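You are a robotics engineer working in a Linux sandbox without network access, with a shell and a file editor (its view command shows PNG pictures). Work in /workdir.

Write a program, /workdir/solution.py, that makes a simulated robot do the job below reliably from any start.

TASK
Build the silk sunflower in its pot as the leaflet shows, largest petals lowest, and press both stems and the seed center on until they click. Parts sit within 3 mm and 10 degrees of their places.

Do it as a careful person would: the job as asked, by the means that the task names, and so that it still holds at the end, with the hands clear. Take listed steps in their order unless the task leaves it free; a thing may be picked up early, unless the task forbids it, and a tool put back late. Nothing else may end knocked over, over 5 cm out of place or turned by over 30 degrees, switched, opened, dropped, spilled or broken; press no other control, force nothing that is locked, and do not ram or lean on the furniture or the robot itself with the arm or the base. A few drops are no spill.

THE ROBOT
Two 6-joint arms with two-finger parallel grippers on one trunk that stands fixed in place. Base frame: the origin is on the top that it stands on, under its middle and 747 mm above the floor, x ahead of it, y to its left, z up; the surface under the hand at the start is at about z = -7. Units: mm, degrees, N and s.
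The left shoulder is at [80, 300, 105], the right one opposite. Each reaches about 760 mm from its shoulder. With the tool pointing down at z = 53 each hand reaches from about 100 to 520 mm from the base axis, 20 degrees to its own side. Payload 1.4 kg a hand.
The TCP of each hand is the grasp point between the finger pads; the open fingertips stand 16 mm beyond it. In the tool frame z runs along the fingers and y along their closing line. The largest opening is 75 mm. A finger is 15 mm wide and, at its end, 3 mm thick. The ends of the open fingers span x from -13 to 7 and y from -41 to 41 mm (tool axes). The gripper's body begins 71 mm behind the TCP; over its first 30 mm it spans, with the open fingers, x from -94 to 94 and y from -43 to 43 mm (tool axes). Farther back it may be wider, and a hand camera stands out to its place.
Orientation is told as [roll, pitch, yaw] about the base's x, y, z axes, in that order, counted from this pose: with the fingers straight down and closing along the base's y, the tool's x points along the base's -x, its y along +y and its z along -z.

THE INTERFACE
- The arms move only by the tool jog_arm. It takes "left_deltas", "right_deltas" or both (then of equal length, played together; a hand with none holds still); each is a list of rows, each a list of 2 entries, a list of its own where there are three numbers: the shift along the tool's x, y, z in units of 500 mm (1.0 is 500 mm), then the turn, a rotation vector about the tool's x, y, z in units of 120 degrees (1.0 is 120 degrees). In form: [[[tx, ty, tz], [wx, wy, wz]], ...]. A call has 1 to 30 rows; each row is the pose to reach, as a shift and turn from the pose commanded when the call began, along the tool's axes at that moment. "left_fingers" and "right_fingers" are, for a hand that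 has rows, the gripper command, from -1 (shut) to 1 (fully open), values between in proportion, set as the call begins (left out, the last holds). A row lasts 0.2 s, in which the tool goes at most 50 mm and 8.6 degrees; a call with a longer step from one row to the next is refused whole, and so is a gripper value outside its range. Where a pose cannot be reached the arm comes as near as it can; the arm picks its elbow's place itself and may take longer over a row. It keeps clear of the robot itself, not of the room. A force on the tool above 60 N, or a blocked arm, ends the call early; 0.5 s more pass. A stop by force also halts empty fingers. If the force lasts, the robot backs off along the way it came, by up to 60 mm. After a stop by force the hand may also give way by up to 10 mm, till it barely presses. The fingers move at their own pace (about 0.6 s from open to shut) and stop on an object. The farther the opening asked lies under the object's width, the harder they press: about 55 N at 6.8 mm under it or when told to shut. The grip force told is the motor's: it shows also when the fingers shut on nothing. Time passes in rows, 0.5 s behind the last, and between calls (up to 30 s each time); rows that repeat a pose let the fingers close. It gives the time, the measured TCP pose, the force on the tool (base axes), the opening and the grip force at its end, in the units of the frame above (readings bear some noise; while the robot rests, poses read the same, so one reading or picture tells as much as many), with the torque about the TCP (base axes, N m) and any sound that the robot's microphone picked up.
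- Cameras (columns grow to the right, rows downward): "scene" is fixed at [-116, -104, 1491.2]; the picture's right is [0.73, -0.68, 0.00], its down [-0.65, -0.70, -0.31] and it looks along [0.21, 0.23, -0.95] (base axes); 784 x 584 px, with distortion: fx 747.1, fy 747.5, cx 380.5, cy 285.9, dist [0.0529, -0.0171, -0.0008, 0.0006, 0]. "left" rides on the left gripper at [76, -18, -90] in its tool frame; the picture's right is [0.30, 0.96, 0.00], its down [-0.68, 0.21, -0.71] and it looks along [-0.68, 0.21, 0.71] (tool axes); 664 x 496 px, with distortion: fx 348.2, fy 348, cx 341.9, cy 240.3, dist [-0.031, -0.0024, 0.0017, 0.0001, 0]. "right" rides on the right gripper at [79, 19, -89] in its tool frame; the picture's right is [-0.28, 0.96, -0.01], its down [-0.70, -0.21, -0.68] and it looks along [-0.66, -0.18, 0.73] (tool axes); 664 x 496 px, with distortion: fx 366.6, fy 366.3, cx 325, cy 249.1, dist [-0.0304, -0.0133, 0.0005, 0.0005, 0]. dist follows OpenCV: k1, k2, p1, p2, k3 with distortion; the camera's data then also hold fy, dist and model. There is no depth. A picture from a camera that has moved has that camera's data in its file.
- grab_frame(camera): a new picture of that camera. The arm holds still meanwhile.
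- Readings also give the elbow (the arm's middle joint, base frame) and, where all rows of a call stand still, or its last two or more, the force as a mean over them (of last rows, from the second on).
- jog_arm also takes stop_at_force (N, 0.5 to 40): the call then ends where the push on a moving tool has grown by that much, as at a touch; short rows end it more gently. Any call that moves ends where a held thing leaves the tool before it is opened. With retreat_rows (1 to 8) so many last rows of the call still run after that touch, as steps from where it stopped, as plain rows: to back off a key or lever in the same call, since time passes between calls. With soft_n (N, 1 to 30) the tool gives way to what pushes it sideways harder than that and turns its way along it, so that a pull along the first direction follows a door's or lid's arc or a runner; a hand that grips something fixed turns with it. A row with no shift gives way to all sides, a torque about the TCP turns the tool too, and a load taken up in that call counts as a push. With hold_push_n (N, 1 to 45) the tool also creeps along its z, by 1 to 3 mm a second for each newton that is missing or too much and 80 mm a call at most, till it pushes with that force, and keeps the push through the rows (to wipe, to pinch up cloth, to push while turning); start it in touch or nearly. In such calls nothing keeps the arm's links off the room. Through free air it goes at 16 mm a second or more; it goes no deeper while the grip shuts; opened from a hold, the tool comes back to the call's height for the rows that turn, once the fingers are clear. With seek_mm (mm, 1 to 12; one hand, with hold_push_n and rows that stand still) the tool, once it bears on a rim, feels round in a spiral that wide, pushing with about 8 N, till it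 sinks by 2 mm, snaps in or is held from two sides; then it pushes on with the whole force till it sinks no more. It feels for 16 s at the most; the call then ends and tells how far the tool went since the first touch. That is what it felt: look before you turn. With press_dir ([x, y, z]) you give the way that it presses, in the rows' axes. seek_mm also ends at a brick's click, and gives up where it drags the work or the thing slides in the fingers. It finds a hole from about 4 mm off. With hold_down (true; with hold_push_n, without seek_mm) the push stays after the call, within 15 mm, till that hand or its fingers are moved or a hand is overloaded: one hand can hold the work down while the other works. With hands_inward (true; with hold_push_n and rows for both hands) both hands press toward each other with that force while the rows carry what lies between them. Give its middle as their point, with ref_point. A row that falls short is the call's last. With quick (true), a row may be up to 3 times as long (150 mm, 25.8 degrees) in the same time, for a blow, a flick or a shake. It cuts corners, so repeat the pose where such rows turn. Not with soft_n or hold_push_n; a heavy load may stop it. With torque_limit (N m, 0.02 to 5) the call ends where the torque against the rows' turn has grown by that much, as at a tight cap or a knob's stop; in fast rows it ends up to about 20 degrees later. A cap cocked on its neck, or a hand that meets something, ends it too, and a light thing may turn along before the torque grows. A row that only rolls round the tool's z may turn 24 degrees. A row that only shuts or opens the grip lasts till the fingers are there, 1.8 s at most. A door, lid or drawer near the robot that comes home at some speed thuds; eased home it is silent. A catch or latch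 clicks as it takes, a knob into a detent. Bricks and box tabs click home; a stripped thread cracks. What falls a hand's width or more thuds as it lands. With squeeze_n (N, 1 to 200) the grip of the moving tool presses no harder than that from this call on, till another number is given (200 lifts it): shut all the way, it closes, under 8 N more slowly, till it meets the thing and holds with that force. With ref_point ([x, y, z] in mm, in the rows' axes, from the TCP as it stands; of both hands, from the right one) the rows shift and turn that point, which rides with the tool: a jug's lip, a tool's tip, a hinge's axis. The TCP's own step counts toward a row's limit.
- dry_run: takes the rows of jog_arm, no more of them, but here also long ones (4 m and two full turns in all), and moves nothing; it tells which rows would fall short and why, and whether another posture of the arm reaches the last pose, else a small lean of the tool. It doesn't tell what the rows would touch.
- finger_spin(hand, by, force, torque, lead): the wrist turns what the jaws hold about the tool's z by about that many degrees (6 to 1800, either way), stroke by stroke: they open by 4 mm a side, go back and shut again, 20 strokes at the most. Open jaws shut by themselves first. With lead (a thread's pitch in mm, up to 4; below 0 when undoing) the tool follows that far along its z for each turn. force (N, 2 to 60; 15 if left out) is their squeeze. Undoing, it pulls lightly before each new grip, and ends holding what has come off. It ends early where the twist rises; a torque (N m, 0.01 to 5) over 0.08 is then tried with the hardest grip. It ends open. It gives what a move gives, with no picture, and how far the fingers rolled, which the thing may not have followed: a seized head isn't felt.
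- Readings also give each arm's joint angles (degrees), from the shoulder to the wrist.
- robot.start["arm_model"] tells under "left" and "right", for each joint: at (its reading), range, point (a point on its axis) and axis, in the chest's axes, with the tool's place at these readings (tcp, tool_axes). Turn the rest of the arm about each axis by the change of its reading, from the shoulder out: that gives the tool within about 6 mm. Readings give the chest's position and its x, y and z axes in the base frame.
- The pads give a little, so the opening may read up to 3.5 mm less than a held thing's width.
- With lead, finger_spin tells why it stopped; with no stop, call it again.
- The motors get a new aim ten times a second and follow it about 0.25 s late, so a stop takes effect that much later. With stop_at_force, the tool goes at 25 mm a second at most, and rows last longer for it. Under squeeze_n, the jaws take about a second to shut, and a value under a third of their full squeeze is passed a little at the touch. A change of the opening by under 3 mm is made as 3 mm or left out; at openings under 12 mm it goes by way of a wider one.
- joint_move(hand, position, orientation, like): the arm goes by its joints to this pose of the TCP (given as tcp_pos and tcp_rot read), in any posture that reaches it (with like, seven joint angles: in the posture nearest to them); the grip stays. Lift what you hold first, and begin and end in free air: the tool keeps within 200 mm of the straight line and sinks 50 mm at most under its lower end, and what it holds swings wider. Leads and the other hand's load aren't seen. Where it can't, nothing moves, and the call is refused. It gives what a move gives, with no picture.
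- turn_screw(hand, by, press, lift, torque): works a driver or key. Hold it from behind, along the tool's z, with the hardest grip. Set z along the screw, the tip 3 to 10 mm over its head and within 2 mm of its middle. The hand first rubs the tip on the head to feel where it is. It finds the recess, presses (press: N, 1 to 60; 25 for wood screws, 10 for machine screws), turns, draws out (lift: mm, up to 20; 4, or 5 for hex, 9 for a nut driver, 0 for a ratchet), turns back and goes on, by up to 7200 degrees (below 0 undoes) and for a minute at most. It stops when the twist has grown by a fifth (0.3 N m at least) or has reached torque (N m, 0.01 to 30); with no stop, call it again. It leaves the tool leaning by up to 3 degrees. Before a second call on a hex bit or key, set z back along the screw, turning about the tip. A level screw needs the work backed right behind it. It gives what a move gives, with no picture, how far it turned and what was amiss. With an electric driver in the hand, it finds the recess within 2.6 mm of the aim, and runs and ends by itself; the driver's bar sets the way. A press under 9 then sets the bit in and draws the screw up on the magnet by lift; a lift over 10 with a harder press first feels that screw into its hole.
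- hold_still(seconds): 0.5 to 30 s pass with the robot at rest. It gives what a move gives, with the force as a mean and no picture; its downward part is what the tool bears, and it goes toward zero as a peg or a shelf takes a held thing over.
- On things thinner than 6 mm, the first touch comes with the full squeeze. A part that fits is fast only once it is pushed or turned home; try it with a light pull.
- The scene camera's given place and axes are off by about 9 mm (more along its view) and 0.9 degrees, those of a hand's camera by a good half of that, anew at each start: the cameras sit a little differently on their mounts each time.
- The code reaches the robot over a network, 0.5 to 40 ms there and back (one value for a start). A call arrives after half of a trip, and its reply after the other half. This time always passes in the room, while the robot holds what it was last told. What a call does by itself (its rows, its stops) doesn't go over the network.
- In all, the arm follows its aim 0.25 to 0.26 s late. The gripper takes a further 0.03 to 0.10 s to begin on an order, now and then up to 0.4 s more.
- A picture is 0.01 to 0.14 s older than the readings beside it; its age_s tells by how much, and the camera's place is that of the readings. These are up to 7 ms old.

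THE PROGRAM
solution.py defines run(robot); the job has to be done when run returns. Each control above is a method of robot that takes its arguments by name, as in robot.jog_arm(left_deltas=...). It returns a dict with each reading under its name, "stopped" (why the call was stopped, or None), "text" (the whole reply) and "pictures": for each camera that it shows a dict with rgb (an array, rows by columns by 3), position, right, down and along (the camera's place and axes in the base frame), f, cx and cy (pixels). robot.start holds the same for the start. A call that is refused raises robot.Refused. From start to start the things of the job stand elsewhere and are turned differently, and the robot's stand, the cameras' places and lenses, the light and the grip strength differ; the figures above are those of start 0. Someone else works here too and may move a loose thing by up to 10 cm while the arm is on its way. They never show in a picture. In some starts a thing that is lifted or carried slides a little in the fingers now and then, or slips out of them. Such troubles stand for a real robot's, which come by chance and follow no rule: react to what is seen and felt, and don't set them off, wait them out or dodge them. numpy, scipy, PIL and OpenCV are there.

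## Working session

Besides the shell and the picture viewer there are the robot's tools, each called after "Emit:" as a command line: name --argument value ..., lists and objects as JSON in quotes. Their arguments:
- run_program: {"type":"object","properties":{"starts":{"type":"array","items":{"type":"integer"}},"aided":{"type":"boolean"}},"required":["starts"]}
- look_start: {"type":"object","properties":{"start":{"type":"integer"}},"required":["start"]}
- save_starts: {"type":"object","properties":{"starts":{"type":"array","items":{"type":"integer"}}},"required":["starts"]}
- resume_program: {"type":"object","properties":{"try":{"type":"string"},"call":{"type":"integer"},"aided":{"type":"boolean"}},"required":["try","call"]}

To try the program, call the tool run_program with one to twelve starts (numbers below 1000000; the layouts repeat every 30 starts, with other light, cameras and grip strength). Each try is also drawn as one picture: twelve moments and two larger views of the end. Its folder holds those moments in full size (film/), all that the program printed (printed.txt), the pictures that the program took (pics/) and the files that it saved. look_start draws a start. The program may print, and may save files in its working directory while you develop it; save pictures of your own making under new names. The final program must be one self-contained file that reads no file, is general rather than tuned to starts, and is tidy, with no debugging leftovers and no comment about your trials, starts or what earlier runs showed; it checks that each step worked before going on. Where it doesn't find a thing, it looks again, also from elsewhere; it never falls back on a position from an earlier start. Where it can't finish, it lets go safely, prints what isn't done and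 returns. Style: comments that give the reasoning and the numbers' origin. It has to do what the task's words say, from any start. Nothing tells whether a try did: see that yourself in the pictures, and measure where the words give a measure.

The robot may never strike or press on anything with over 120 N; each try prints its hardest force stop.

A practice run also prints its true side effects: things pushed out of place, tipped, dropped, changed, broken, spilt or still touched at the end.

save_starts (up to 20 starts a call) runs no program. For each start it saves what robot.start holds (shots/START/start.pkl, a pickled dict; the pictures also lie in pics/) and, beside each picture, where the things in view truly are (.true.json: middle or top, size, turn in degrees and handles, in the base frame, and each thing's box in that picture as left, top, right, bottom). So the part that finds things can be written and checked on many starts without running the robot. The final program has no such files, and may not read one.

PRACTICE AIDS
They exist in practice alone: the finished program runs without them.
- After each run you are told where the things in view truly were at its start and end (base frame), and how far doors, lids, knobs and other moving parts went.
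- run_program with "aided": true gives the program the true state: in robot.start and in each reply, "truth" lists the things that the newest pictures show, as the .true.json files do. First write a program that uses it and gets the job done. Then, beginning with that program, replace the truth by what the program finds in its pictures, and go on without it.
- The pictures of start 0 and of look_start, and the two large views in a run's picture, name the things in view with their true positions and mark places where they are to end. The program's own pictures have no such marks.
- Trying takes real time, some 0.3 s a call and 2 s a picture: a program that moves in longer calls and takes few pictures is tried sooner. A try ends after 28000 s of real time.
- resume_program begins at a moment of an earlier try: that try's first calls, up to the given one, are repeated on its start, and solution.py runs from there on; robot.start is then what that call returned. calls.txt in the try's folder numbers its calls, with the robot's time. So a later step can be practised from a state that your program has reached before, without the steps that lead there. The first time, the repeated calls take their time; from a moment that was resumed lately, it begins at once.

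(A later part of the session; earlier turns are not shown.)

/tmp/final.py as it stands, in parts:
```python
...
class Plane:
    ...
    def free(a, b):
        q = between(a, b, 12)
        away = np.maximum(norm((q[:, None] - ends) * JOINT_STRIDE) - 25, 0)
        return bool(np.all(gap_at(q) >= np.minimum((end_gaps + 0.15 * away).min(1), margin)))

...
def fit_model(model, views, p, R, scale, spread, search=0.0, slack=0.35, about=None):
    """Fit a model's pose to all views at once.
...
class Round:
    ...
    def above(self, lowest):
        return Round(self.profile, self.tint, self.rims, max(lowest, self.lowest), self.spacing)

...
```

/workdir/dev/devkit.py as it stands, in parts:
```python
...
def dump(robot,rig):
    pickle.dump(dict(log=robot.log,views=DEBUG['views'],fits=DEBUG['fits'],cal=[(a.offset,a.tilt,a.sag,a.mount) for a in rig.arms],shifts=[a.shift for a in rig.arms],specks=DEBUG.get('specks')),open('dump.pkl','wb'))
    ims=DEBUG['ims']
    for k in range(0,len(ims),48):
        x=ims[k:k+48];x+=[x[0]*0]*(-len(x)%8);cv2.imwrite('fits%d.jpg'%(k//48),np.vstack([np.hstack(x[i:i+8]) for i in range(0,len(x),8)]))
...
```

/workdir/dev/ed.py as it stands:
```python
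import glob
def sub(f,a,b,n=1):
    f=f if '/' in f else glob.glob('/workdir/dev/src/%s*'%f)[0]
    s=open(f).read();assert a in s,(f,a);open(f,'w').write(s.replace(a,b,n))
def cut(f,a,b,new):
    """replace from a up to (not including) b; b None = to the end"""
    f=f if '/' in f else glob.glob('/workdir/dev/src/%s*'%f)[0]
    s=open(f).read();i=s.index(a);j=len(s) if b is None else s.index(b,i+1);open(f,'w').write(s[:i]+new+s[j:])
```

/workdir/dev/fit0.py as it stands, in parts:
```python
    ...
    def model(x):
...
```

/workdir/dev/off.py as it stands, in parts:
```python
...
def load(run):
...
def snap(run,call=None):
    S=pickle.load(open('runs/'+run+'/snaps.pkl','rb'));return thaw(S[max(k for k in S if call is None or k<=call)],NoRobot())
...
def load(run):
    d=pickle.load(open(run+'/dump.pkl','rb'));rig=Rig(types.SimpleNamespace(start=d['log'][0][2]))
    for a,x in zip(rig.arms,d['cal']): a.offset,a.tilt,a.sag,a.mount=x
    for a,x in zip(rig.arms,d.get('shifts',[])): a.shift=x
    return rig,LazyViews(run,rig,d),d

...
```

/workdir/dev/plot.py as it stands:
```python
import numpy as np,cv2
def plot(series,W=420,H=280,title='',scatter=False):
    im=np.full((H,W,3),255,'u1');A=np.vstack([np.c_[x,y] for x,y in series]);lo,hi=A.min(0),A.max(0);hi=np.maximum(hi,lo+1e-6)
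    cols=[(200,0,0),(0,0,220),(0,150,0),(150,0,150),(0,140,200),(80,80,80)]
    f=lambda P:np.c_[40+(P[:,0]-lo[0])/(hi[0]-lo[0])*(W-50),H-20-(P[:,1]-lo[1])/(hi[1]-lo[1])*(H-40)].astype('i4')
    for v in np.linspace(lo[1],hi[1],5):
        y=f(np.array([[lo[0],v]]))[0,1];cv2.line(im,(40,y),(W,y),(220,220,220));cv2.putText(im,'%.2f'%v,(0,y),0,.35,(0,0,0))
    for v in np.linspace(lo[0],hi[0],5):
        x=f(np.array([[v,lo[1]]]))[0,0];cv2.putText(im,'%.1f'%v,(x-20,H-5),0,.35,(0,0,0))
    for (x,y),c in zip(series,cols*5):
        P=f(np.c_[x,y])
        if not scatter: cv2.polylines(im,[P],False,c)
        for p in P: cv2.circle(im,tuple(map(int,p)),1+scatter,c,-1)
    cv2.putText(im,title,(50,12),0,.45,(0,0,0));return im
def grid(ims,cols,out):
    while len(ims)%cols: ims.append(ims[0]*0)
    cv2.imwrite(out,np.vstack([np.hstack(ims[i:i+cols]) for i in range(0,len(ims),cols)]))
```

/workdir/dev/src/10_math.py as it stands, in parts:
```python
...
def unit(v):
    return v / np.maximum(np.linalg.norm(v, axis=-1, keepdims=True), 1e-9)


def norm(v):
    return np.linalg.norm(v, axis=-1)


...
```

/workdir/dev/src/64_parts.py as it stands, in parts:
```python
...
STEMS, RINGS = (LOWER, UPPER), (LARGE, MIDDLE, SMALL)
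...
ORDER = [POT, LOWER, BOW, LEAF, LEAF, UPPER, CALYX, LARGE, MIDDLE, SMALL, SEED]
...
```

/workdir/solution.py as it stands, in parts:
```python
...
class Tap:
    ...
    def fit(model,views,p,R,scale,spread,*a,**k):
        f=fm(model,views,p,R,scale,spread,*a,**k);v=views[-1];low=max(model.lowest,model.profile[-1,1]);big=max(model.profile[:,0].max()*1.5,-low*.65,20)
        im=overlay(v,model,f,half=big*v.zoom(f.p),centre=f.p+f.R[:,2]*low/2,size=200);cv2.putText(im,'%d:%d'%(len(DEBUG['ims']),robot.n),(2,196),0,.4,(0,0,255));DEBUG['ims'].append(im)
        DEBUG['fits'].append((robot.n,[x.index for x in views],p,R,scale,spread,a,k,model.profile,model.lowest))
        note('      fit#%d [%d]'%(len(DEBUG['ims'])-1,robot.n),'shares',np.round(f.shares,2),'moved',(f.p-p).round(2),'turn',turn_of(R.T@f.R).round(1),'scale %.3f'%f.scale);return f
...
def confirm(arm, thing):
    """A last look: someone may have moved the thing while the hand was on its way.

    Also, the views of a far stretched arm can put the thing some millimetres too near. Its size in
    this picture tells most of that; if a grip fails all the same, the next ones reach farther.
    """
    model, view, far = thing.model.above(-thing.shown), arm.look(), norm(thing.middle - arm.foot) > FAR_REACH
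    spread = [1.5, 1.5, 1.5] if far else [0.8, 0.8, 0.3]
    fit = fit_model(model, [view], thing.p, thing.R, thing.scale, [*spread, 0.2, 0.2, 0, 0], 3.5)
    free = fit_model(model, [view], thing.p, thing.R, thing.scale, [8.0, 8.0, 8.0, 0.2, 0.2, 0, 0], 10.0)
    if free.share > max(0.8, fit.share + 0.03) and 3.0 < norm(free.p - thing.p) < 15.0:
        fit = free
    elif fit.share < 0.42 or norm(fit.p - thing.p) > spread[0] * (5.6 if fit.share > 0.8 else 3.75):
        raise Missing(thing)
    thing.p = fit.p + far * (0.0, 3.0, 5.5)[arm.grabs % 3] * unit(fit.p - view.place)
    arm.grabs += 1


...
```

```bash
cd /workdir; cat > /tmp/w.py <<'EOF'
from off import *
import re
KN={k.name:k for k in ORDER}
rows=[]
for run in sorted(glob.glob('runs/04[067]_*')+glob.glob('runs/055_*')+glob.glob('runs/03[79]_*')+glob.glob('runs/061_*')):
    if not os.path.exists(run+'/snaps.pkl'): continue
    rig,V,d=load(run);L=open(run+'/notes.txt').read()
    for m in re.finditer(r'\n(.*) (left|right) score .*\n +fit#(\d+) ',L):
        k=KN[m[1]]
        if k in STEMS: continue
        n,vi,p,R,s,*_=d['fits'][int(m[3])];v=V[vi[0]];ray=unit(p-v.place);out=[]
        for sp,se in ((1.5,3.5),(2.5,3.5),(4,3.5),(8,10.)):
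            f=fit_model(k.model.above(-k.length-1),[v],p,R,s,[sp]*3+[.2,.2,0,0],se);out+=[(f.p-p)@ray,f.share]
        rows.append((run[5:],k.name,norm((p-v.arm.foot)[:2]),out,p[2]-k.tall*s-snap(run[5:],n).table))
pickle.dump(rows,open('/tmp/conf2.pkl','wb'))
EOF
PYTHONPATH=$PYTHONPATH:dev python3 /tmp/w.py; cat > /tmp/w2.py <<'EOF'
import pickle,numpy as np
np.set_printoptions(suppress=True,precision=1,linewidth=200)
R=pickle.load(open('/tmp/conf2.pkl','rb'))
for k in sorted({r[1] for r in R}):
    for lo,hi in ((0,450),(450,520),(520,999)):
        X=np.array([r[3] for r in R if r[1]==k and lo<=r[2]<hi and r[3][-1]>.7 and abs(r[3][-2])<15])
        if len(X): print(k[:8],lo,len(X),'mean',X[:,::2].mean(0),'sd',X[:,::2].std(0))
for r in R:
    if r[2]>520: print(r[0],r[1][:6],int(r[2]),np.array(r[3][::2]),round(r[3][-1],2),round(r[4],1))
EOF
python3 /tmp/w2.py
```

```text
bow 0 43 mean [0.3 0.4 0.5 0.5] sd [0.9 1.2 1.4 1.6]
bow 450 11 mean [0.6 0.8 1.  1. ] sd [1.1 1.6 1.9 2.1]
bow 520 9 mean [0.4 0.5 0.6 0.7] sd [0.7 1.  1.2 1.3]
calyx 0 18 mean [0.3 0.5 0.6 0.8] sd [0.6 1.  1.4 1.7]
calyx 450 25 mean [0.3 0.6 0.8 1. ] sd [0.7 1.3 1.8 2.2]
calyx 520 16 mean [0.3 0.6 0.9 1.6] sd [0.5 0.9 1.2 2.3]
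large pe 0 52 mean [0.1 0.1 0.2 0.2] sd [0.8 1.2 1.4 1.6]
large pe 450 2 mean [-0.2 -0.4 -0.5 -0.5] sd [0.1 0.1 0.1 0.1]
large pe 520 3 mean [-1.1 -1.7 -2.  -2.2] sd [0.9 1.4 1.6 1.8]
leaf 0 94 mean [0.3 0.4 0.5 0.6] sd [0.7 1.  1.2 1.3]
leaf 450 9 mean [0.3 0.5 0.6 0.7] sd [0.6 0.9 1.1 1.2]
leaf 520 15 mean [-0.3 -0.3 -0.4 -0.4] sd [0.5 0.6 0.7 0.7]
middle p 0 43 mean [-0.1 -0.   0.   0.1] sd [0.5 0.8 1.1 1.4]
middle p 450 9 mean [-0. -0.  0.  0.] sd [0.7 1.1 1.3 1.4]
middle p 520 8 mean [-0.2 -0.2 -0.3 -0.3] sd [0.6 0.8 1.  1.1]
seed cen 0 41 mean [0.7 0.8 0.9 0.9] sd [1.  1.3 1.4 1.4]
seed cen 450 4 mean [0.3 0.4 0.4 0.4] sd [0.9 1.1 1.2 1.2]
seed cen 520 11 mean [0.5 0.6 0.7 0.7] sd [0.7 0.9 0.9 1. ]
small pe 0 19 mean [0.5 0.8 1.  1.2] sd [0.5 0.9 1.1 1.2]
small pe 450 20 mean [0.8 1.2 1.5 1.6] sd [1.  1.5 1.8 1.9]
small pe 520 21 mean [1.6 2.4 2.9 3.2] sd [1.5 2.3 2.7 2.9]
037_start39 small  591 [3.5 5.2 6.2 6.8] 0.97 2.7
037_start64 leaf 539 [-1.1 -1.4 -1.5 -1.6] 0.89 0.0
037_start65 bow 554 [2.3 3.3 3.9 4.2] 0.88 -1.1
037_start65 small  641 [3.  4.9 6.  6.7] 0.99 -1.5
037_start67 small  584 [2.4 3.5 4.  4.3] 0.95 -1.2
037_start68 calyx 570 [1.1 1.8 2.3 2.7] 0.99 -1.8
037_start68 small  595 [1.8 2.6 3.1 3.3] 0.96 -1.9
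037_start72 small  560 [2.9 3.8 4.2 4.5] 0.99 1.0
037_start79 calyx 568 [1.7 3.1 4.3 5.1] 0.95 0.3
037_start85 small  602 [1.2 1.6 1.8 2. ] 0.95 -1.1
037_start85 seed c 560 [2.4 2.9 3.  3.1] 0.94 0.1
037_start88 middle 581 [1.1 1.5 1.8 2. ] 0.99 -2.2
039_start39 small  573 [4.  6.1 7.2 7.9] 0.96 6.1
039_start61 large  575 [-0.6 -0.8 -0.9 -1. ] 0.96 -0.4
039_start64 leaf 541 [0.  0.  0.  0.1] 0.87 0.2
039_start67 small  600 [-1.6 -2.2 -2.5 -2.6] 0.94 -1.6
039_start69 small  575 [1.2 1.8 2.1 2.3] 0.95 1.4
039_start74 bow 535 [0.5 0.7 0.9 0.9] 0.93 0.2
039_start74 calyx 575 [-0.3 -0.5 -0.6 -0.7] 0.95 -1.1
039_start74 small  570 [0.7 0.9 1.  1.1] 0.96 -0.1
039_start76 leaf 532 [0.2 0.3 0.3 0.3] 0.98 0.6
040_start77 bow 535 [0.  0.  0.  0.1] 0.85 0.5
040_start77 bow 539 [-0. -0. -0. -0.] 0.84 0.8
040_start77 small  544 [0.3 0.5 0.5 0.6] 0.99 -0.1
040_start77 small  540 [1.2 2.2 3.  3.6] 0.93 2.3
040_start77 seed c 563 [0.7 0.9 0.9 1. ] 1.0 0.6
040_start77 seed c 537 [0.4 0.5 0.5 0.5] 1.0 0.4
040_start78 leaf 582 [-0.7 -0.9 -1.1 -1.2] 0.88 -0.4
040_start78 leaf 579 [-0.2 -0.3 -0.3 -0.4] 0.87 -0.5
040_start78 seed c 533 [0.8 0.9 1.  1. ] 0.95 -0.1
040_start78 seed c 538 [0.9 1.1 1.2 1.2] 0.93 -0.1
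040_start83 leaf 530 [0.  0.  0.  0.1] 0.95 -0.0
040_start83 leaf 522 [0.1 0.2 0.2 0.2] 0.96 0.4
040_start83 calyx 574 [0.3 0.4 0.7 0.9] 0.97 -2.3
040_start84 middle 646 [0.1 0.1 0.1 0.1] 0.89 -0.9
040_start84 middle 646 [-0.1 -0.1 -0.1 -0.2] 0.87 -0.6
040_start84 middle 646 [-0.2 -0.4 -0.4 -0.5] 0.84 -1.0
040_start89 bow 533 [-0.2 -0.2 -0.2 -0.2] 0.84 0.1
040_start89 calyx 522 [0.2 1.1 1.9 7.9] 0.95 5.9
040_start89 seed c 520 [0.2 0.2 0.2 0.2] 0.95 0.3
040_start90 calyx 547 [0.2 0.4 0.6 0.7] 0.98 -2.3
040_start92 bow 573 [0.2 0.2 0.2 0.3] 0.78 -1.4
040_start92 leaf 536 [-0.3 -0.4 -0.5 -0.5] 0.92 -0.9
040_start92 leaf 538 [-0.4 -0.6 -0.6 -0.7] 0.91 -1.1
040_start92 calyx 552 [0.  0.  0.1 0.1] 0.95 -0.8
046_start103 bow 530 [-0.  0.  0.  0.] 0.88 -0.8
046_start103 large  581 [-2.4 -3.6 -4.3 -4.7] 0.97 0.4
046_start104 calyx 575 [0. 0. 0. 0.] 0.95 -1.6
046_start104 small  570 [0.2 0.2 0.3 0.3] 0.94 -0.9
046_start106 leaf 531 [-0.4 -0.5 -0.5 -0.6] 0.96 1.1
046_start107 bow 535 [0.5 0.7 0.8 0.9] 0.88 -1.1
046_start107 small  544 [0.4 0.6 0.8 0.9] 0.91 -0.2
046_start107 seed c 562 [0.9 1.1 1.2 1.3] 0.96 0.2
046_start108 leaf 582 [-0.7 -0.8 -0.9 -0.9] 0.88 -1.4
046_start108 seed c 535 [-0.5 -0.6 -0.6 -0.6] 0.9 -1.3
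046_start109 calyx 580 [0.2 0.4 0.5 0.6] 0.97 -1.9
046_start109 middle 521 [-0.9 -1.4 -1.7 -1.8] 0.98 0.0
046_start110 calyx 609 [0.5 0.9 1.2 1.5] 0.97 -4.8
046_start111 seed c 542 [-0.3 -0.4 -0.5 -0.5] 0.97 0.5
046_start112 leaf 578 [0.1 0.1 0.2 0.2] 0.97 -0.1
047_start113 leaf 530 [0.8 1.1 1.3 1.5] 0.97 0.1
047_start113 calyx 574 [0.4 0.8 1.1 1.5] 0.97 -2.0
047_start114 middle 556 [-0.  -0.1 -0.1 -0.1] 0.99 0.1
047_start114 middle 532 [-0.2 -0.3 -0.4 -0.4] 0.95 0.1
047_start115 small  603 [-0.1 -0.1 -0.2 -0.2] 0.97 -0.7
047_start115 seed c 566 [0.3 0.3 0.3 0.3] 0.97 0.4
047_start116 calyx 575 [0.2 0.3 0.3 0.4] 0.92 2.2
047_start117 calyx 582 [-0.  -0.1 -0.1 -0.1] 0.95 -0.5
047_start118 middle 573 [-0.8 -1.2 -1.4 -1.5] 0.9 -0.9
047_start119 bow 532 [-0. -0. -0. -0.] 0.86 -0.2
047_start119 calyx 524 [0.5 0.9 1.5 4.4] 0.99 2.7
047_start119 seed c 521 [0.1 0.1 0.1 0.1] 0.98 -0.0
047_start120 calyx 547 [0.  0.1 0.1 0.1] 0.99 -2.8
047_start121 large  576 [-0.4 -0.7 -0.8 -0.9] 0.98 -0.5
047_start122 leaf 536 [-0.6 -0.8 -0.9 -1. ] 0.92 -2.2
047_start122 calyx 553 [-0.1 -0.2 -0.2 -0.3] 0.94 -1.4
055_start124 leaf 540 [-0.8 -1.  -1.1 -1.1] 0.78 -0.0
055_start129 small  574 [2.3 3.4 4.1 4.5] 0.94 3.4
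061_start127 small  600 [-0.6 -0.9 -1.  -1. ] 0.96 0.9
061_start129 small  574 [2.3 3.3 3.9 4.2] 0.97 3.9
061_start129 small  592 [1.8 2.6 3.  3.3] 0.95 1.0
061_start39 small  572 [4.2 6.1 7.  7.6] 0.99 5.7
061_start69 small  573 [2.8 5.1 6.2 6.9] 0.95 5.5
```

```bash
cd /workdir; cat > /tmp/edit.py <<'EOF'
from ed import *
sub('80','''    Also, the views of a far stretched arm can put the thing some millimetres too near. Its size in
    this picture tells most of that; if a grip fails all the same, the next ones reach farther.
''','''    Also, the views of a far stretched arm can put the thing some millimetres too near. Its size in
    this picture and the table's height tell that; if a grip fails all the same, the next ones reach farther.
''')
sub('80','''    thing.p = fit.p + far * (0.0, 3.0, 5.5)[arm.grabs % 3] * unit(fit.p - view.place)
''','''    thing.p, ray = fit.p, unit(fit.p - view.place)
    if far:
        by_size = (free.p - fit.p) @ ray if free.share > 0.8 else 0.0
        by_table = (arm.rig.table + thing.kind.tall * thing.scale - fit.p[2]) / ray[2]
        thing.p = fit.p + ray * (np.median([0.0, by_size, by_table]) + 2.2 * (arm.grabs % 3))
''')
EOF
PYTHONPATH=$PYTHONPATH:dev python3 /tmp/edit.py; python3 dev/final.py solution.py; wc solution.py; python3 -m pyflakes solution.py 2>&1 | head; grep -n "note(\|DEBUG\|truth\|start [0-9]" solution.py; awk 'length>120' solution.py | head; cp solution.py bak/final_062.py; tar czf bak/src_$(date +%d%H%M).tgz dev
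```

```text
unused ['_']
undefined [] 2449 lines
  2448  16540 123446 solution.py
python3.13: No module named pyflakes
365:        self.note(rig.robot.start)
379:    def note(self, reply):
468:            reply = self.rig.note(self.rig.robot.jog_arm(**{self.name + "_deltas": rows}, **options))
1304:    def note(self, reply):
1306:            arm.note(reply)
```

Emit:
run_program --starts '[133,134,135,136,137,138,139,140,141,142]'

```text
start 133: the program ran to its end; ended at 1164 s after 932 calls; force stops 0; side effects: none; picture: runs/062_start133/film.png
truly, at the start (base frame, mm): weighted cream planter middle [321.0, 51.0, 31.0], turned 13.0 degrees; red bow collar middle [366.0, -152.0, 6.0], turned 2.0 degrees; silk leaf middle [204.0, 3.0, 6.0], turned -60.0 degrees; silk leaf middle [108.0, -102.0, 6.0], turned -80.0 degrees; green calyx middle [488.0, 424.0, 2.0], turned -2.0 degrees; large petal ring middle [213.0, 255.0, 4.0], turned -62.0 degrees; middle petal ring middle [287.0, 542.0, 5.0], turned -148.0 degrees; small petal ring middle [440.0, 547.0, 3.0], turned 105.0 degrees; long lower stem middle [322.0, -55.0, 51.0], turned 149.0 degrees; thick upper stem middle [389.0, -58.0, 49.0], turned 179.0 degrees; brown seed center middle [311.0, -315.0, 8.0], turned 0.0 degrees; stem block middle [355.0, -57.0, 15.0], turned -93.0 degrees; leaflet middle [593.0, -60.0, 136.0], turned -92.0 degrees
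truly, at the end (base frame, mm): weighted cream planter middle [323.0, 49.0, 31.0], turned 13.0 degrees; red bow collar middle [319.0, 34.0, 78.0], turned -20.0 degrees; silk leaf middle [363.0, 44.0, 93.0], turned -7.0 degrees; silk leaf middle [285.0, 60.0, 106.0], turned 163.0 degrees; large petal ring middle [324.0, 48.0, 152.0], turned -83.0 degrees; middle petal ring middle [324.0, 48.0, 165.0], turned 115.0 degrees; small petal ring middle [323.0, 49.0, 185.0], turned 26.0 degrees; thick upper stem middle [323.0, 49.0, 162.0], turned 160.0 degrees; brown seed center middle [323.0, 49.0, 202.0], turned 52.0 degrees
The lower stem is on.
The bow is on.
The leaf is on.
The leaf is on.
The upper stem is on.
The calyx is on.
The large petal ring is on.
The middle petal ring is on.
The small petal ring is on.
The seed center is on.
The sunflower is built; all three clicks were heard.

start 134: the program ran to its end; ended at 1085 s after 846 calls; force stops 0; side effects: none; picture: runs/062_start134/film.png
truly, at the start (base frame, mm): weighted cream planter middle [264.0, 260.0, 29.0], turned -133.0 degrees; red bow collar middle [219.0, -198.0, 2.0], turned -118.0 degrees; silk leaf middle [169.0, -16.0, 2.0], turned 73.0 degrees; silk leaf middle [377.0, 19.0, 2.0], turned 14.0 degrees; green calyx middle [571.0, 564.0, -1.0], turned 137.0 degrees; large petal ring middle [367.0, 440.0, 0.0], turned -98.0 degrees; middle petal ring middle [111.0, 465.0, 1.0], turned 98.0 degrees; small petal ring middle [306.0, 816.0, 0.0], turned 19.0 degrees; long lower stem middle [365.0, 128.0, 49.0], turned -169.0 degrees; thick upper stem middle [433.0, 132.0, 46.0], turned -166.0 degrees; brown seed center middle [220.0, 112.0, 5.0], turned -156.0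 degrees; stem block middle [399.0, 130.0, 12.0], turned -86.0 degrees; leaflet middle [592.0, 75.0, 126.0], turned -95.0 degrees
truly, at the end (base frame, mm): weighted cream planter middle [264.0, 260.0, 29.0], turned -133.0 degrees; red bow collar middle [250.0, 253.0, 76.0], turned -65.0 degrees; silk leaf middle [246.0, 297.0, 105.0], turned 115.0 degrees; silk leaf middle [288.0, 227.0, 92.0], turned -55.0 degrees; large petal ring middle [264.0, 260.0, 152.0], turned -117.0 degrees; middle petal ring middle [264.0, 260.0, 166.0], turned 112.0 degrees; small petal ring middle [263.0, 260.0, 186.0], turned -56.0 degrees; brown seed center middle [264.0, 260.0, 204.0], turned -94.0 degrees
The lower stem is on.
The bow is on.
The leaf is on.
The leaf is on.
The upper stem is on.
Trouble: the calyx is not where it was.
The calyx is on.
The large petal ring is on.
The middle petal ring is on.
The small petal ring is on.
The seed center is on.
The sunflower is built; all three clicks were heard.

start 135: the program ran to its end; ended at 1288 s after 937 calls; force stops 0; side effects: none; picture: runs/062_start135/film.png
truly, at the start (base frame, mm): weighted cream planter middle [153.0, 45.0, 34.0], turned 133.0 degrees; red bow collar middle [301.0, -315.0, 8.0], turned -128.0 degrees; silk leaf middle [94.0, -103.0, 8.0], turned -66.0 degrees; silk leaf middle [320.0, 143.0, 8.0], turned -169.0 degrees; green calyx middle [491.0, 322.0, 4.0], turned 36.0 degrees; large petal ring middle [244.0, 302.0, 5.0], turned -130.0 degrees; middle petal ring middle [124.0, 511.0, 6.0], turned -122.0 degrees; small petal ring middle [385.0, 668.0, 5.0], turned 8.0 degrees; long lower stem middle [369.0, 59.0, 54.0], turned -91.0 degrees; thick upper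 stem middle [438.0, 62.0, 52.0], turned -16.0 degrees; brown seed center middle [284.0, -51.0, 10.0], turned 27.0 degrees; stem block middle [404.0, 60.0, 17.0], turned -87.0 degrees; leaflet middle [589.0, -61.0, 125.0], turned -98.0 degrees
truly, at the end (base frame, mm): weighted cream planter middle [182.0, -27.0, 34.0], turned 132.0 degrees; silk leaf middle [203.0, -63.0, 110.0], turned -60.0 degrees; silk leaf middle [156.0, 4.0, 97.0], turned 130.0 degrees; large petal ring middle [182.0, -28.0, 158.0], turned 107.0 degrees; middle petal ring middle [181.0, -25.0, 174.0], turned 77.0 degrees; small petal ring middle [182.0, -27.0, 192.0], turned -111.0 degrees; brown seed center middle [182.0, -28.0, 210.0], turned 7.0 degrees
Trouble: the pot is not where it was.
The lower stem is on.
Setting the seed center down elsewhere, for a better grip.
The bow is on.
The leaf is on.
The leaf is on.
The upper stem is on.
The calyx is on.
The large petal ring is on.
The middle petal ring is on.
The small petal ring is on.
The seed center is on.
The sunflower is built; all three clicks were heard.

start 136: the program ran to its end; ended at 1225 s after 939 calls; force stops 0; side effects: none; picture: runs/062_start136/film.png
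truly, at the start (base frame, mm): weighted cream planter middle [270.0, 147.0, 30.0], turned -62.0 degrees; red bow collar middle [359.0, -265.0, 4.0], turned -167.0 degrees; silk leaf middle [361.0, -109.0, 4.0], turned -152.0 degrees; silk leaf middle [163.0, -207.0, 4.0], turned 171.0 degrees; green calyx middle [499.0, 571.0, 0.0], turned -109.0 degrees; large petal ring middle [207.0, 296.0, 2.0], turned -97.0 degrees; middle petal ring middle [115.0, 457.0, 2.0], turned 25.0 degrees; small petal ring middle [375.0, 688.0, 1.0], turned -84.0 degrees; long lower stem middle [185.0, -22.0, 50.0], turned -29.0 degrees; thick upper stem middle [251.0, -7.0, 47.0], turned 97.0 degrees; brown seed center middle [388.0, 8.0, 6.0], turned -90.0 degrees; leaflet middle [599.0, 4.0, 134.0], turned -88.0 degrees; stem block middle [218.0, -14.0, 13.0], turned -77.0 degrees
truly, at the end (base frame, mm): weighted cream planter middle [282.0, 141.0, 30.0], turned -62.0 degrees; red bow collar middle [272.0, 128.0, 77.0], turned -41.0 degrees; silk leaf middle [317.0, 120.0, 92.0], turned -31.0 degrees; silk leaf middle [252.0, 167.0, 105.0], turned 139.0 degrees; large petal ring middle [283.0, 141.0, 152.0], turned -51.0 degrees; middle petal ring middle [283.0, 141.0, 166.0], turned -117.0 degrees; small petal ring middle [282.0, 140.0, 185.0], turned -168.0 degrees; brown seed center middle [282.0, 141.0, 202.0], turned -101.0 degrees
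The lower stem is on.
The bow is on.
The leaf is on.
Trouble: the leaf is not where it was.
The leaf is on.
The upper stem is on.
The calyx is on.
The large petal ring is on.
Setting the middle petal ring down elsewhere, for a better grip.
The middle petal ring is on.
The small petal ring is on.
The seed center is on.
The sunflower is built; all three clicks were heard.

start 137: the program ran to its end; ended at 1056 s after 841 calls; force stops 0; side effects: none; picture: runs/062_start137/film.png
truly, at the start (base frame, mm): weighted cream planter middle [324.0, 226.0, 25.0], turned 72.0 degrees; red bow collar middle [359.0, -162.0, 0.0], turned 16.0 degrees; silk leaf middle [180.0, 237.0, 0.0], turned 69.0 degrees; silk leaf middle [232.0, -9.0, 0.0], turned -68.0 degrees; green calyx middle [71.0, 472.0, -3.0], turned 108.0 degrees; large petal ring middle [395.0, 425.0, -2.0], turned -82.0 degrees; middle petal ring middle [356.0, 646.0, -1.0], turned -176.0 degrees; small petal ring middle [530.0, 575.0, -2.0], turned 1.0 degrees; long lower stem middle [311.0, 117.0, 45.0], turned -140.0 degrees; thick upper stem middle [376.0, 120.0, 42.0], turned 10.0 degrees; brown seed center middle [273.0, -220.0, 3.0], turned -81.0 degrees; stem block middle [343.0, 119.0, 10.0], turned -87.0 degrees; leaflet middle [562.0, 69.0, 119.0], turned -95.0 degrees
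truly, at the end (base frame, mm): weighted cream planter middle [326.0, 225.0, 25.0], turned 72.0 degrees; silk leaf middle [289.0, 237.0, 98.0], turned 163.0 degrees; large petal ring middle [327.0, 225.0, 144.0], turned -121.0 degrees; middle petal ring middle [327.0, 225.0, 157.0], turned 112.0 degrees; small petal ring middle [326.0, 225.0, 177.0], turned -53.0 degrees; brown seed center middle [326.0, 225.0, 193.0], turned -34.0 degrees
The lower stem is on.
The bow has slid in the fingers.
The bow is on.
The leaf is on.
The leaf is on.
The upper stem is on.
The calyx is on.
The large petal ring is on.
The middle petal ring is on.
The small petal ring is on.
The seed center is on.
The sunflower is built; all three clicks were heard.

start 138: the program ran to its end; ended at 1222 s after 939 calls; force stops 0; side effects: none; picture: runs/062_start138/film.png
truly, at the start (base frame, mm): weighted cream planter middle [274.0, 163.0, 30.0], turned 54.0 degrees; red bow collar middle [399.0, -64.0, 4.0], turned 128.0 degrees; silk leaf middle [189.0, 55.0, 4.0], turned -96.0 degrees; silk leaf middle [276.0, -198.0, 4.0], turned 125.0 degrees; green calyx middle [572.0, 349.0, 0.0], turned -77.0 degrees; large petal ring middle [258.0, 339.0, 1.0], turned -121.0 degrees; middle petal ring middle [110.0, 626.0, 2.0], turned -81.0 degrees; small petal ring middle [442.0, 508.0, 1.0], turned 130.0 degrees; long lower stem middle [272.0, 49.0, 50.0], turned -72.0 degrees; thick upper stem middle [341.0, 47.0, 48.0], turned 67.0 degrees; stem block middle [307.0, 48.0, 13.0], turned -92.0 degrees; leaflet middle [595.0, -31.0, 119.0], turned -80.0 degrees
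truly, at the end (base frame, mm): weighted cream planter middle [274.0, 163.0, 30.0], turned 54.0 degrees; red bow collar middle [258.0, 160.0, 78.0], turned -80.0 degrees; silk leaf middle [288.0, 125.0, 93.0], turned -70.0 degrees; silk leaf middle [265.0, 203.0, 107.0], turned 103.0 degrees; large petal ring middle [274.0, 163.0, 154.0], turned 172.0 degrees; middle petal ring middle [273.0, 163.0, 168.0], turned 172.0 degrees; small petal ring middle [274.0, 163.0, 188.0], turned 73.0 degrees; brown seed center middle [274.0, 163.0, 206.0], turned 7.0 degrees
The lower stem is on.
Trouble: the right arm has no grip on the bow.
Setting the bow down elsewhere, for a better grip.
The bow is on.
The leaf is on.
The leaf is on.
The upper stem is on.
The calyx is on.
The large petal ring is on.
The middle petal ring is on.
The small petal ring is on.
The seed center is on.
The sunflower is built; all three clicks were heard.

start 139: the program ran to its end; ended at 1134 s after 901 calls; force stops 0; side effects: none; picture: runs/062_start139/film.png
truly, at the start (base frame, mm): weighted cream planter middle [226.0, -13.0, 24.0], turned 173.0 degrees; red bow collar middle [187.0, -362.0, -1.0], turned -139.0 degrees; silk leaf middle [326.0, -8.0, -1.0], turned 90.0 degrees; silk leaf middle [333.0, -278.0, -1.0], turned 3.0 degrees; green calyx middle [628.0, 184.0, -5.0], turned 164.0 degrees; large petal ring middle [325.0, 165.0, -3.0], turned -80.0 degrees; middle petal ring middle [547.0, 485.0, -3.0], turned -179.0 degrees; small petal ring middle [507.0, 183.0, -4.0], turned 44.0 degrees; long lower stem middle [315.0, -138.0, 44.0], turned 33.0 degrees; thick upper stem middle [365.0, -97.0, 41.0], turned 36.0 degrees; brown seed center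 middle [372.0, -420.0, 1.0], turned -129.0 degrees; leaflet middle [603.0, -226.0, 124.0], turned -77.0 degrees; stem block middle [340.0, -117.0, 8.0], turned -51.0 degrees
truly, at the end (base frame, mm): weighted cream planter middle [230.0, -18.0, 24.0], turned 173.0 degrees; red bow collar middle [214.0, -20.0, 70.0], turned -80.0 degrees; silk leaf middle [223.0, 21.0, 97.0], turned 100.0 degrees; silk leaf middle [243.0, -55.0, 85.0], turned -70.0 degrees; large petal ring middle [229.0, -20.0, 143.0], turned -112.0 degrees; middle petal ring middle [229.0, -19.0, 157.0], turned 101.0 degrees; small petal ring middle [229.0, -17.0, 176.0], turned -6.0 degrees; long lower stem middle [230.0, -18.0, 75.0], turned 65.0 degrees; thick upper stem middle [230.0, -18.0, 152.0], turned 26.0 degrees; brown seed center middle [230.0, -18.0, 192.0], turned -49.0 degrees
The lower stem is on.
The bow is on.
The leaf is on.
Trouble: the leaf is not where it was.
The leaf is on.
The upper stem is on.
The calyx is on.
The large petal ring is on.
The middle petal ring is on.
The small petal ring is on.
The seed center is on.
The sunflower is built; all three clicks were heard.

start 140: the program ran to its end; ended at 1180 s after 983 calls; force stops 0; side effects: none; picture: runs/062_start140/film.png
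truly, at the start (base frame, mm): weighted cream planter middle [184.0, 193.0, 27.0], turned -13.0 degrees; red bow collar middle [363.0, -260.0, 1.0], turned -18.0 degrees; silk leaf middle [128.0, -36.0, 1.0], turned -76.0 degrees; silk leaf middle [356.0, -47.0, 1.0], turned 135.0 degrees; green calyx middle [649.0, 456.0, -3.0], turned 94.0 degrees; large petal ring middle [222.0, 338.0, -2.0], turned -102.0 degrees; middle petal ring middle [481.0, 517.0, -1.0], turned -163.0 degrees; small petal ring middle [445.0, 268.0, -2.0], turned 44.0 degrees; long lower stem middle [308.0, 141.0, 47.0], turned -84.0 degrees; thick upper stem middle [363.0, 102.0, 44.0], turned 46.0 degrees; brown seed center middle [155.0, 66.0, 3.0], turned -59.0 degrees; stem block middle [336.0, 122.0, 10.0], turned -126.0 degrees; leaflet middle [569.0, -63.0, 130.0], turned -81.0 degrees
truly, at the end (base frame, mm): weighted cream planter middle [187.0, 200.0, 27.0], turned -13.0 degrees; red bow collar middle [201.0, 209.0, 74.0], turned 119.0 degrees; silk leaf middle [205.0, 164.0, 103.0], turned -62.0 degrees; silk leaf middle [163.0, 234.0, 90.0], turned 125.0 degrees; large petal ring middle [183.0, 203.0, 150.0], turned -99.0 degrees; middle petal ring middle [187.0, 200.0, 165.0], turned 125.0 degrees; small petal ring middle [187.0, 201.0, 184.0], turned 1.0 degrees; thick upper stem middle [187.0, 200.0, 160.0], turned 73.0 degrees; brown seed center middle [187.0, 200.0, 201.0], turned -62.0 degrees; stem block middle [335.0, 121.0, 10.0], turned -126.0 degrees
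The lower stem is on.
The bow is on.
The leaf is on.
The leaf is on.
The upper stem is on.
Trouble: the calyx is not where it was.
The calyx is on.
The large petal ring is on.
The middle petal ring is on.
The small petal ring is on.
The seed center is on.
The sunflower is built; all three clicks were heard.

start 141: the program ran to its end; ended at 1165 s after 911 calls; force stops 0; side effects: none; picture: runs/062_start141/film.png
truly, at the start (base frame, mm): weighted cream planter middle [273.0, 26.0, 26.0], turned 13.0 degrees; red bow collar middle [190.0, -333.0, 0.0], turned 84.0 degrees; silk leaf middle [289.0, -517.0, 0.0], turned 163.0 degrees; silk leaf middle [360.0, -306.0, 0.0], turned 171.0 degrees; green calyx middle [147.0, 110.0, -3.0], turned -171.0 degrees; large petal ring middle [366.0, 171.0, -2.0], turned -107.0 degrees; middle petal ring middle [361.0, 480.0, -1.0], turned 138.0 degrees; small petal ring middle [542.0, 285.0, -2.0], turned -42.0 degrees; long lower stem middle [398.0, -121.0, 45.0], turned 15.0 degrees; thick upper stem middle [457.0, -93.0, 43.0], turned -33.0 degrees; brown seed center middle [260.0, -205.0, 3.0], turned 166.0 degrees; leaflet middle [609.0, -245.0, 125.0], turned -96.0 degrees; stem block middle [428.0, -107.0, 10.0], turned -65.0 degrees
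truly, at the end (base frame, mm): weighted cream planter middle [277.0, 23.0, 26.0], turned 13.0 degrees; red bow collar middle [268.0, 11.0, 71.0], turned -39.0 degrees; silk leaf middle [314.0, 8.0, 86.0], turned -23.0 degrees; silk leaf middle [249.0, 50.0, 99.0], turned 136.0 degrees; large petal ring middle [277.0, 23.0, 144.0], turned -133.0 degrees; middle petal ring middle [278.0, 23.0, 158.0], turned 61.0 degrees; small petal ring middle [277.0, 23.0, 177.0], turned -90.0 degrees; long lower stem middle [277.0, 23.0, 77.0], turned 39.0 degrees; brown seed center middle [277.0, 23.0, 193.0], turned -173.0 degrees
The lower stem is on.
Setting the bow down elsewhere, for a better grip.
The bow is on.
The leaf is on.
The leaf is on.
The upper stem is on.
The calyx is on.
The large petal ring is on.
The middle petal ring is on.
The small petal ring is on.
The seed center is on.
The sunflower is built; all three clicks were heard.

start 142: the program ran to its end; ended at 1184 s after 965 calls; force stops 0; side effects: none; picture: runs/062_start142/film.png
truly, at the start (base frame, mm): weighted cream planter middle [319.0, 160.0, 31.0], turned 37.0 degrees; red bow collar middle [376.0, -322.0, 5.0], turned 68.0 degrees; silk leaf middle [253.0, -202.0, 5.0], turned 144.0 degrees; silk leaf middle [375.0, -141.0, 5.0], turned 90.0 degrees; green calyx middle [458.0, 331.0, 1.0], turned -70.0 degrees; large petal ring middle [299.0, 302.0, 4.0], turned -52.0 degrees; middle petal ring middle [169.0, 510.0, 3.0], turned 166.0 degrees; small petal ring middle [292.0, 699.0, 2.0], turned -64.0 degrees; long lower stem middle [322.0, 11.0, 52.0], turned -130.0 degrees; thick upper stem middle [389.0, 27.0, 49.0], turned 165.0 degrees; brown seed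 center middle [142.0, -33.0, 7.0], turned -126.0 degrees; leaflet middle [590.0, -81.0, 120.0], turned -106.0 degrees; stem block middle [356.0, 19.0, 14.0], turned -76.0 degrees
truly, at the end (base frame, mm): weighted cream planter middle [320.0, 160.0, 31.0], turned 37.0 degrees; red bow collar middle [335.0, 169.0, 80.0], turned 120.0 degrees; silk leaf middle [342.0, 125.0, 109.0], turned -57.0 degrees; silk leaf middle [293.0, 190.0, 95.0], turned 132.0 degrees; large petal ring middle [320.0, 160.0, 156.0], turned -48.0 degrees; middle petal ring middle [320.0, 159.0, 171.0], turned 56.0 degrees; small petal ring middle [320.0, 160.0, 191.0], turned -163.0 degrees; brown seed center middle [320.0, 160.0, 209.0], turned -75.0 degrees
The lower stem is on.
The bow is on.
The leaf is turned by 9 degrees.
The leaf is on.
The leaf is on.
The upper stem is on.
The calyx is on.
The large petal ring is on.
The middle petal ring is on.
The small petal ring is on.
The seed center is on.
The sunflower is built; all three clicks were heard.
```

```bash
cd /workdir; cmp solution.py bak/final_062.py && echo same; cat dev/pv.py; for r in 135 137 140; do echo $r; ls runs/062_start$r/pics/*.png | xargs -n1 basename | sed 's/.png//; s/_left/l/; s/_right/r/; s/_scene/s/' | sort -n | awk '$1+0>280' | tr '\n' ' '; echo; done; ls runs/062_start140/film
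```

```text
same
import sys,glob,cv2,numpy as np
run=sys.argv[1];cols=int(sys.argv[2]);k=float(sys.argv[3]);ims=[]
for n in sys.argv[4:]:
    f=glob.glob('runs/%s/pics/%03d_*.png'%(run,int(n)))[0];im=cv2.imread(f)
    im=np.ascontiguousarray(im[::-1,::-1]) if 'scene' not in f else cv2.resize(im,(664,496))
    cv2.putText(im,f.split('/')[-1][:-4],(4,22),0,.8,(0,0,255),2);ims.append(cv2.resize(im,None,fx=k,fy=k,interpolation=cv2.INTER_AREA))
ims+=[ims[0]*0]*(-len(ims)%cols)
cv2.imwrite('viz/a.jpg',np.vstack([np.hstack(ims[i:i+cols]) for i in range(0,len(ims),cols)]))
135
282l 308r 310r 312r 314r 316r 330r 332r 334r 387r 394r 396r 400l 402l 405l 407l 409l 420l 422l 424l 467l 473l 475l 480r 482r 484r 487r 490r 501r 504r 507r 541r 546r 548r 552l 554l 556l 558l 560l 588l 591l 593l 628l 630l 633l 635l 637l 660l 663l 665l 702l 707l 709l 711l 713l 715l 728l 731l 733l 784l 789l 791l 793l 795l 797l 808l 811l 813l 853l 858l 860l 862l 864l 866l 881l 884l 886l 920l 925l 927l 929l 931l 933l 946l 948l 950l 986l 988l 
137
289l 295l 297l 299l 301l 304l 317l 319l 322l 367l 372l 374l 376l 379l 381l 392l 394l 397l 437l 442l 444l 446l 448l 451l 476l 478l 481l 533l 535l 537l 539l 541l 553l 555l 557l 588l 593l 595l 597l 599l 601l 615l 617l 619l 668l 673l 675l 677l 679l 681l 694l 697l 699l 741l 747l 749l 751l 753l 755l 770l 773l 775l 807l 812l 814l 816l 818l 820l 834l 836l 838l 890l 892l 
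140
320r 325r 327r 330r 332r 334r 347r 351r 353r 408r 414r 416r 418r 420r 422r 434r 436r 438r 489r 523r 528r 531r 533r 535r 537r 565r 568r 570r 639r 641r 645l 647l 649l 651l 653l 663l 665l 667l 669l 694l 696l 699l 730l 735l 737l 739l 742l 744l 755l 757l 759l 796l 801l 803l 805l 807l 809l 827l 829l 831l 875l 880l 883l 885l 887l 889l 901l 903l 905l 933l 939l 941l 945r 947r 949r 951r 953r 967r 970r 972r 1034r 1036r 
00_0s.png
01_37s.png
02_73s.png
03_143s.png
04_208s.png
05_285s.png
06_399s.png
07_551s.png
08_720s.png
09_888s.png
10_1039s.png
11_1180s.png
```

View /workdir/runs/062_start140/film.png

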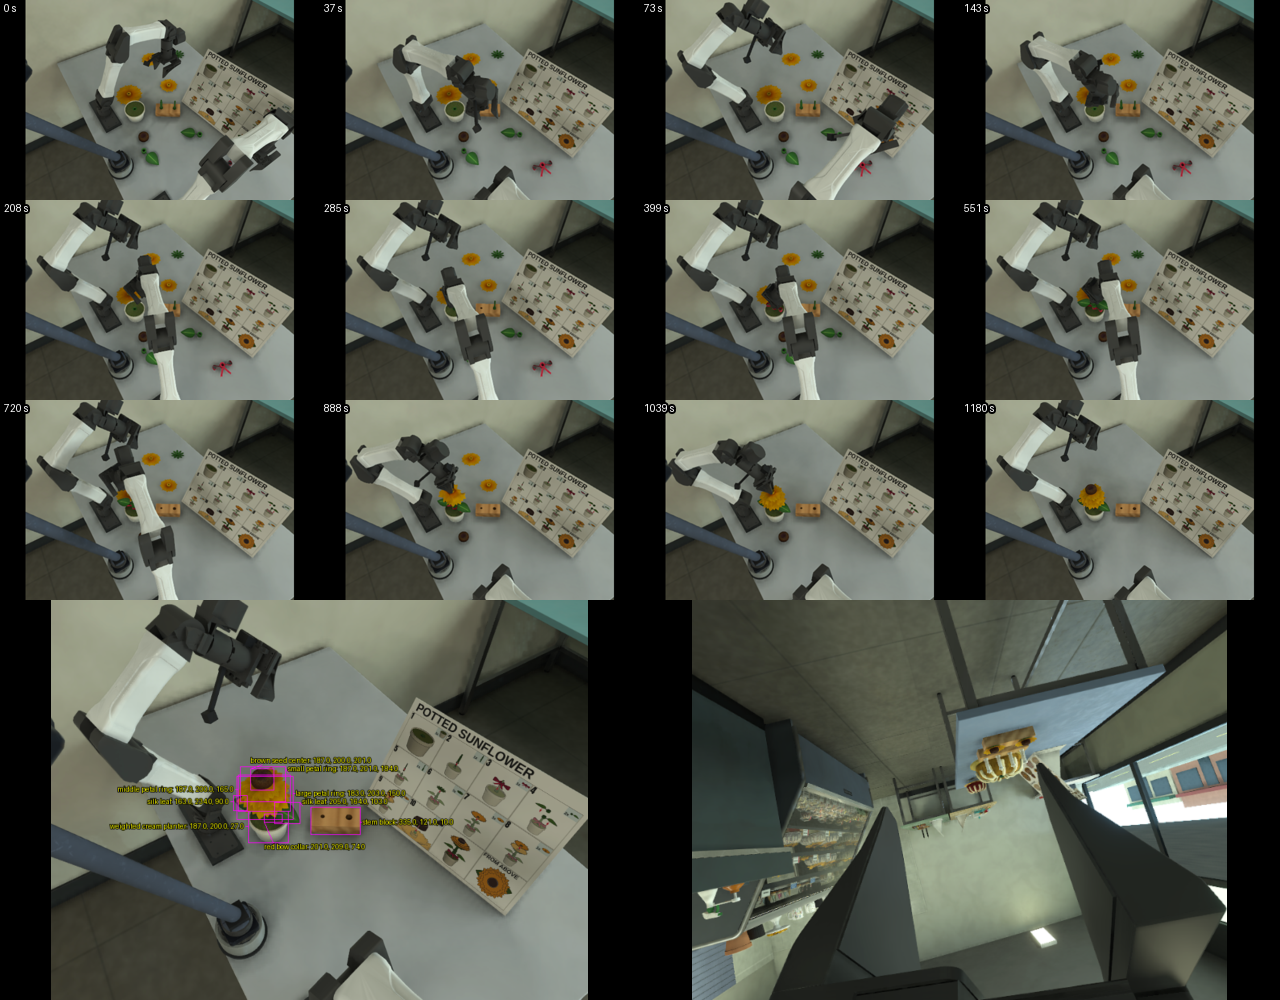

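```bash
cd /workdir; python3 dev/pv.py 062_start135 4 0.6 473 475 546 548; cp viz/a.jpg viz/r1.jpg; python3 dev/pv.py 062_start137 4 0.6 442 444 533 535; cp viz/a.jpg viz/r2.jpg; python3 dev/pv.py 062_start140 4 0.6 801 803 1034 1036; cp viz/a.jpg viz/r3.jpg; python3 -c "
import cv2,numpy as np
cv2.imwrite('viz/check062.jpg',np.vstack([cv2.imread('viz/r%d.jpg'%i) for i in (1,2,3)]))"
```

```text
(no output)
```

View /workdir/viz/check062.jpg

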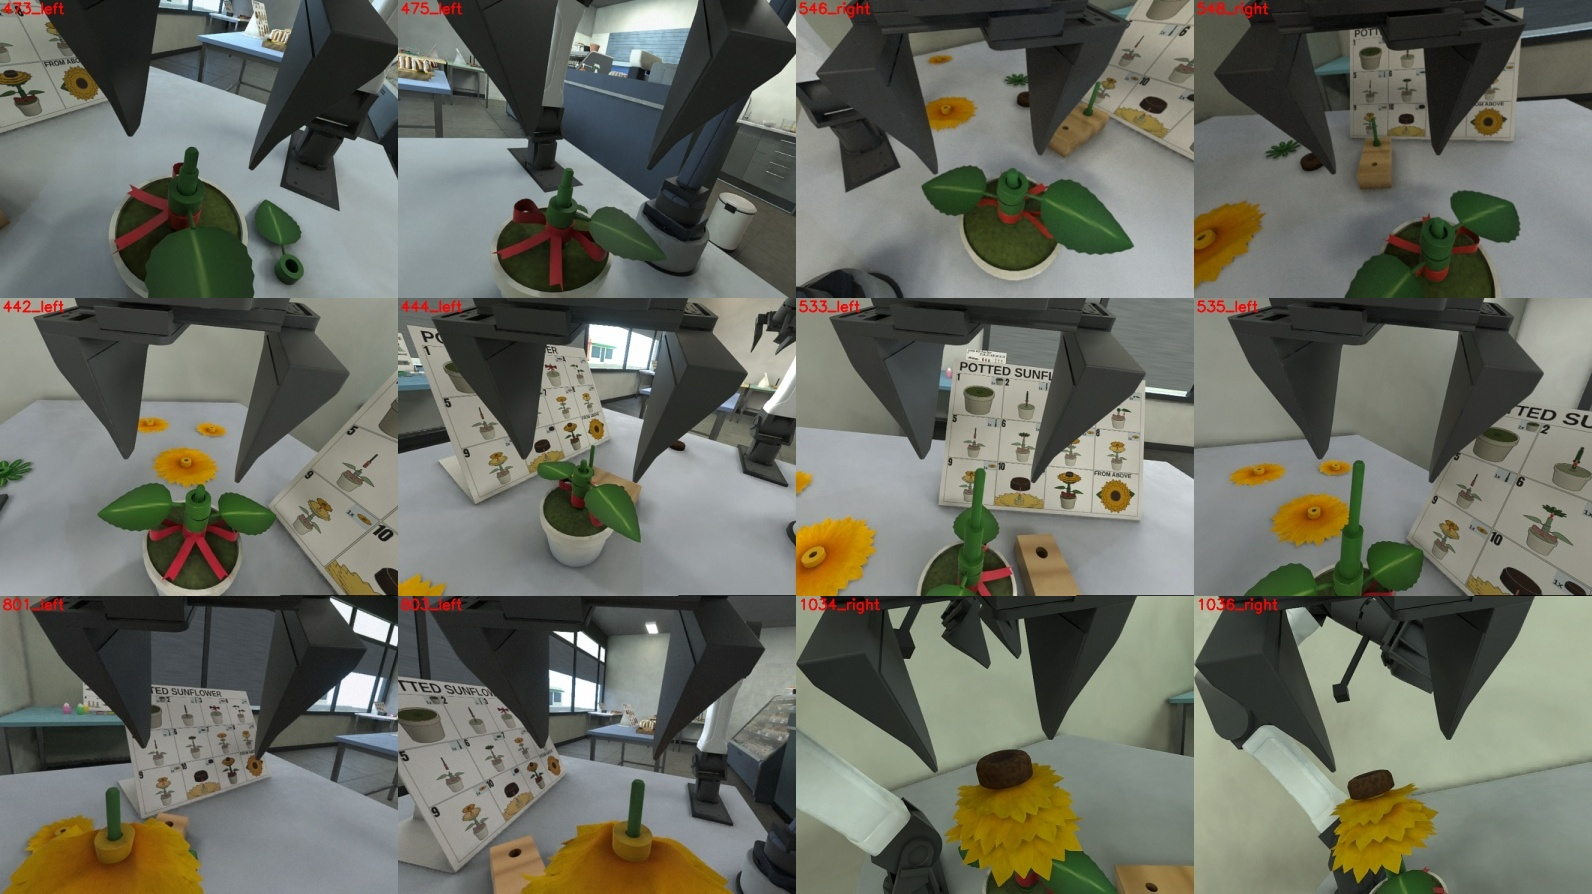

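```bash
cd /workdir; cmp solution.py bak/final_062.py && echo "identical to the tested build"; grep -n "^import\|^from" solution.py; echo "-- file access / debug:"; grep -nE "\bopen\(|imread|imwrite|pickle|np\.(load|save)|truth|DEBUG|TODO|sleep" solution.py; echo "-- trial words:"; grep -niE "#.*\b(trial|earlier run|practice|start [0-9]+|debug)" solution.py; echo "-- prints:"; grep -n "print(" solution.py | cut -c1-130; echo "-- slips, drops, stops in the last ten:"; grep -H "slid\|slipped\|fell short\|Not done\|Giving" runs/062_start*/printed.txt
```

```text
identical to the tested build
10:import re
11:from contextlib import suppress
12:from functools import cached_property, lru_cache
14:import cv2
15:import numpy as np
16:from scipy import ndimage
17:from scipy.spatial import KDTree
18:from scipy.spatial.transform import Rotation
-- file access / debug:
-- trial words:
-- prints:
1610:            print("More pictures are needed:", trouble)
1931:        print("The %s has slid in the fingers." % held.kind.name)
2010:    print("Setting the %s down elsewhere, for a better grip." % thing.kind.name)
2315:        print("The %s %s." % (kind.name, fault))
2331:    print("The %s is on." % kind.name)
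2344:    print("Trouble: %s." % trouble)
2352:                print("The %s has slipped out of the fingers." % kind.name)
2443:        print("Giving up: %s." % trouble)
2448:    print("Not done: %s." % "; ".join(undone) if undone else "The sunflower is built; all three clicks were heard.")
-- slips, drops, stops in the last ten:
runs/062_start137/printed.txt:The bow has slid in the fingers.
```

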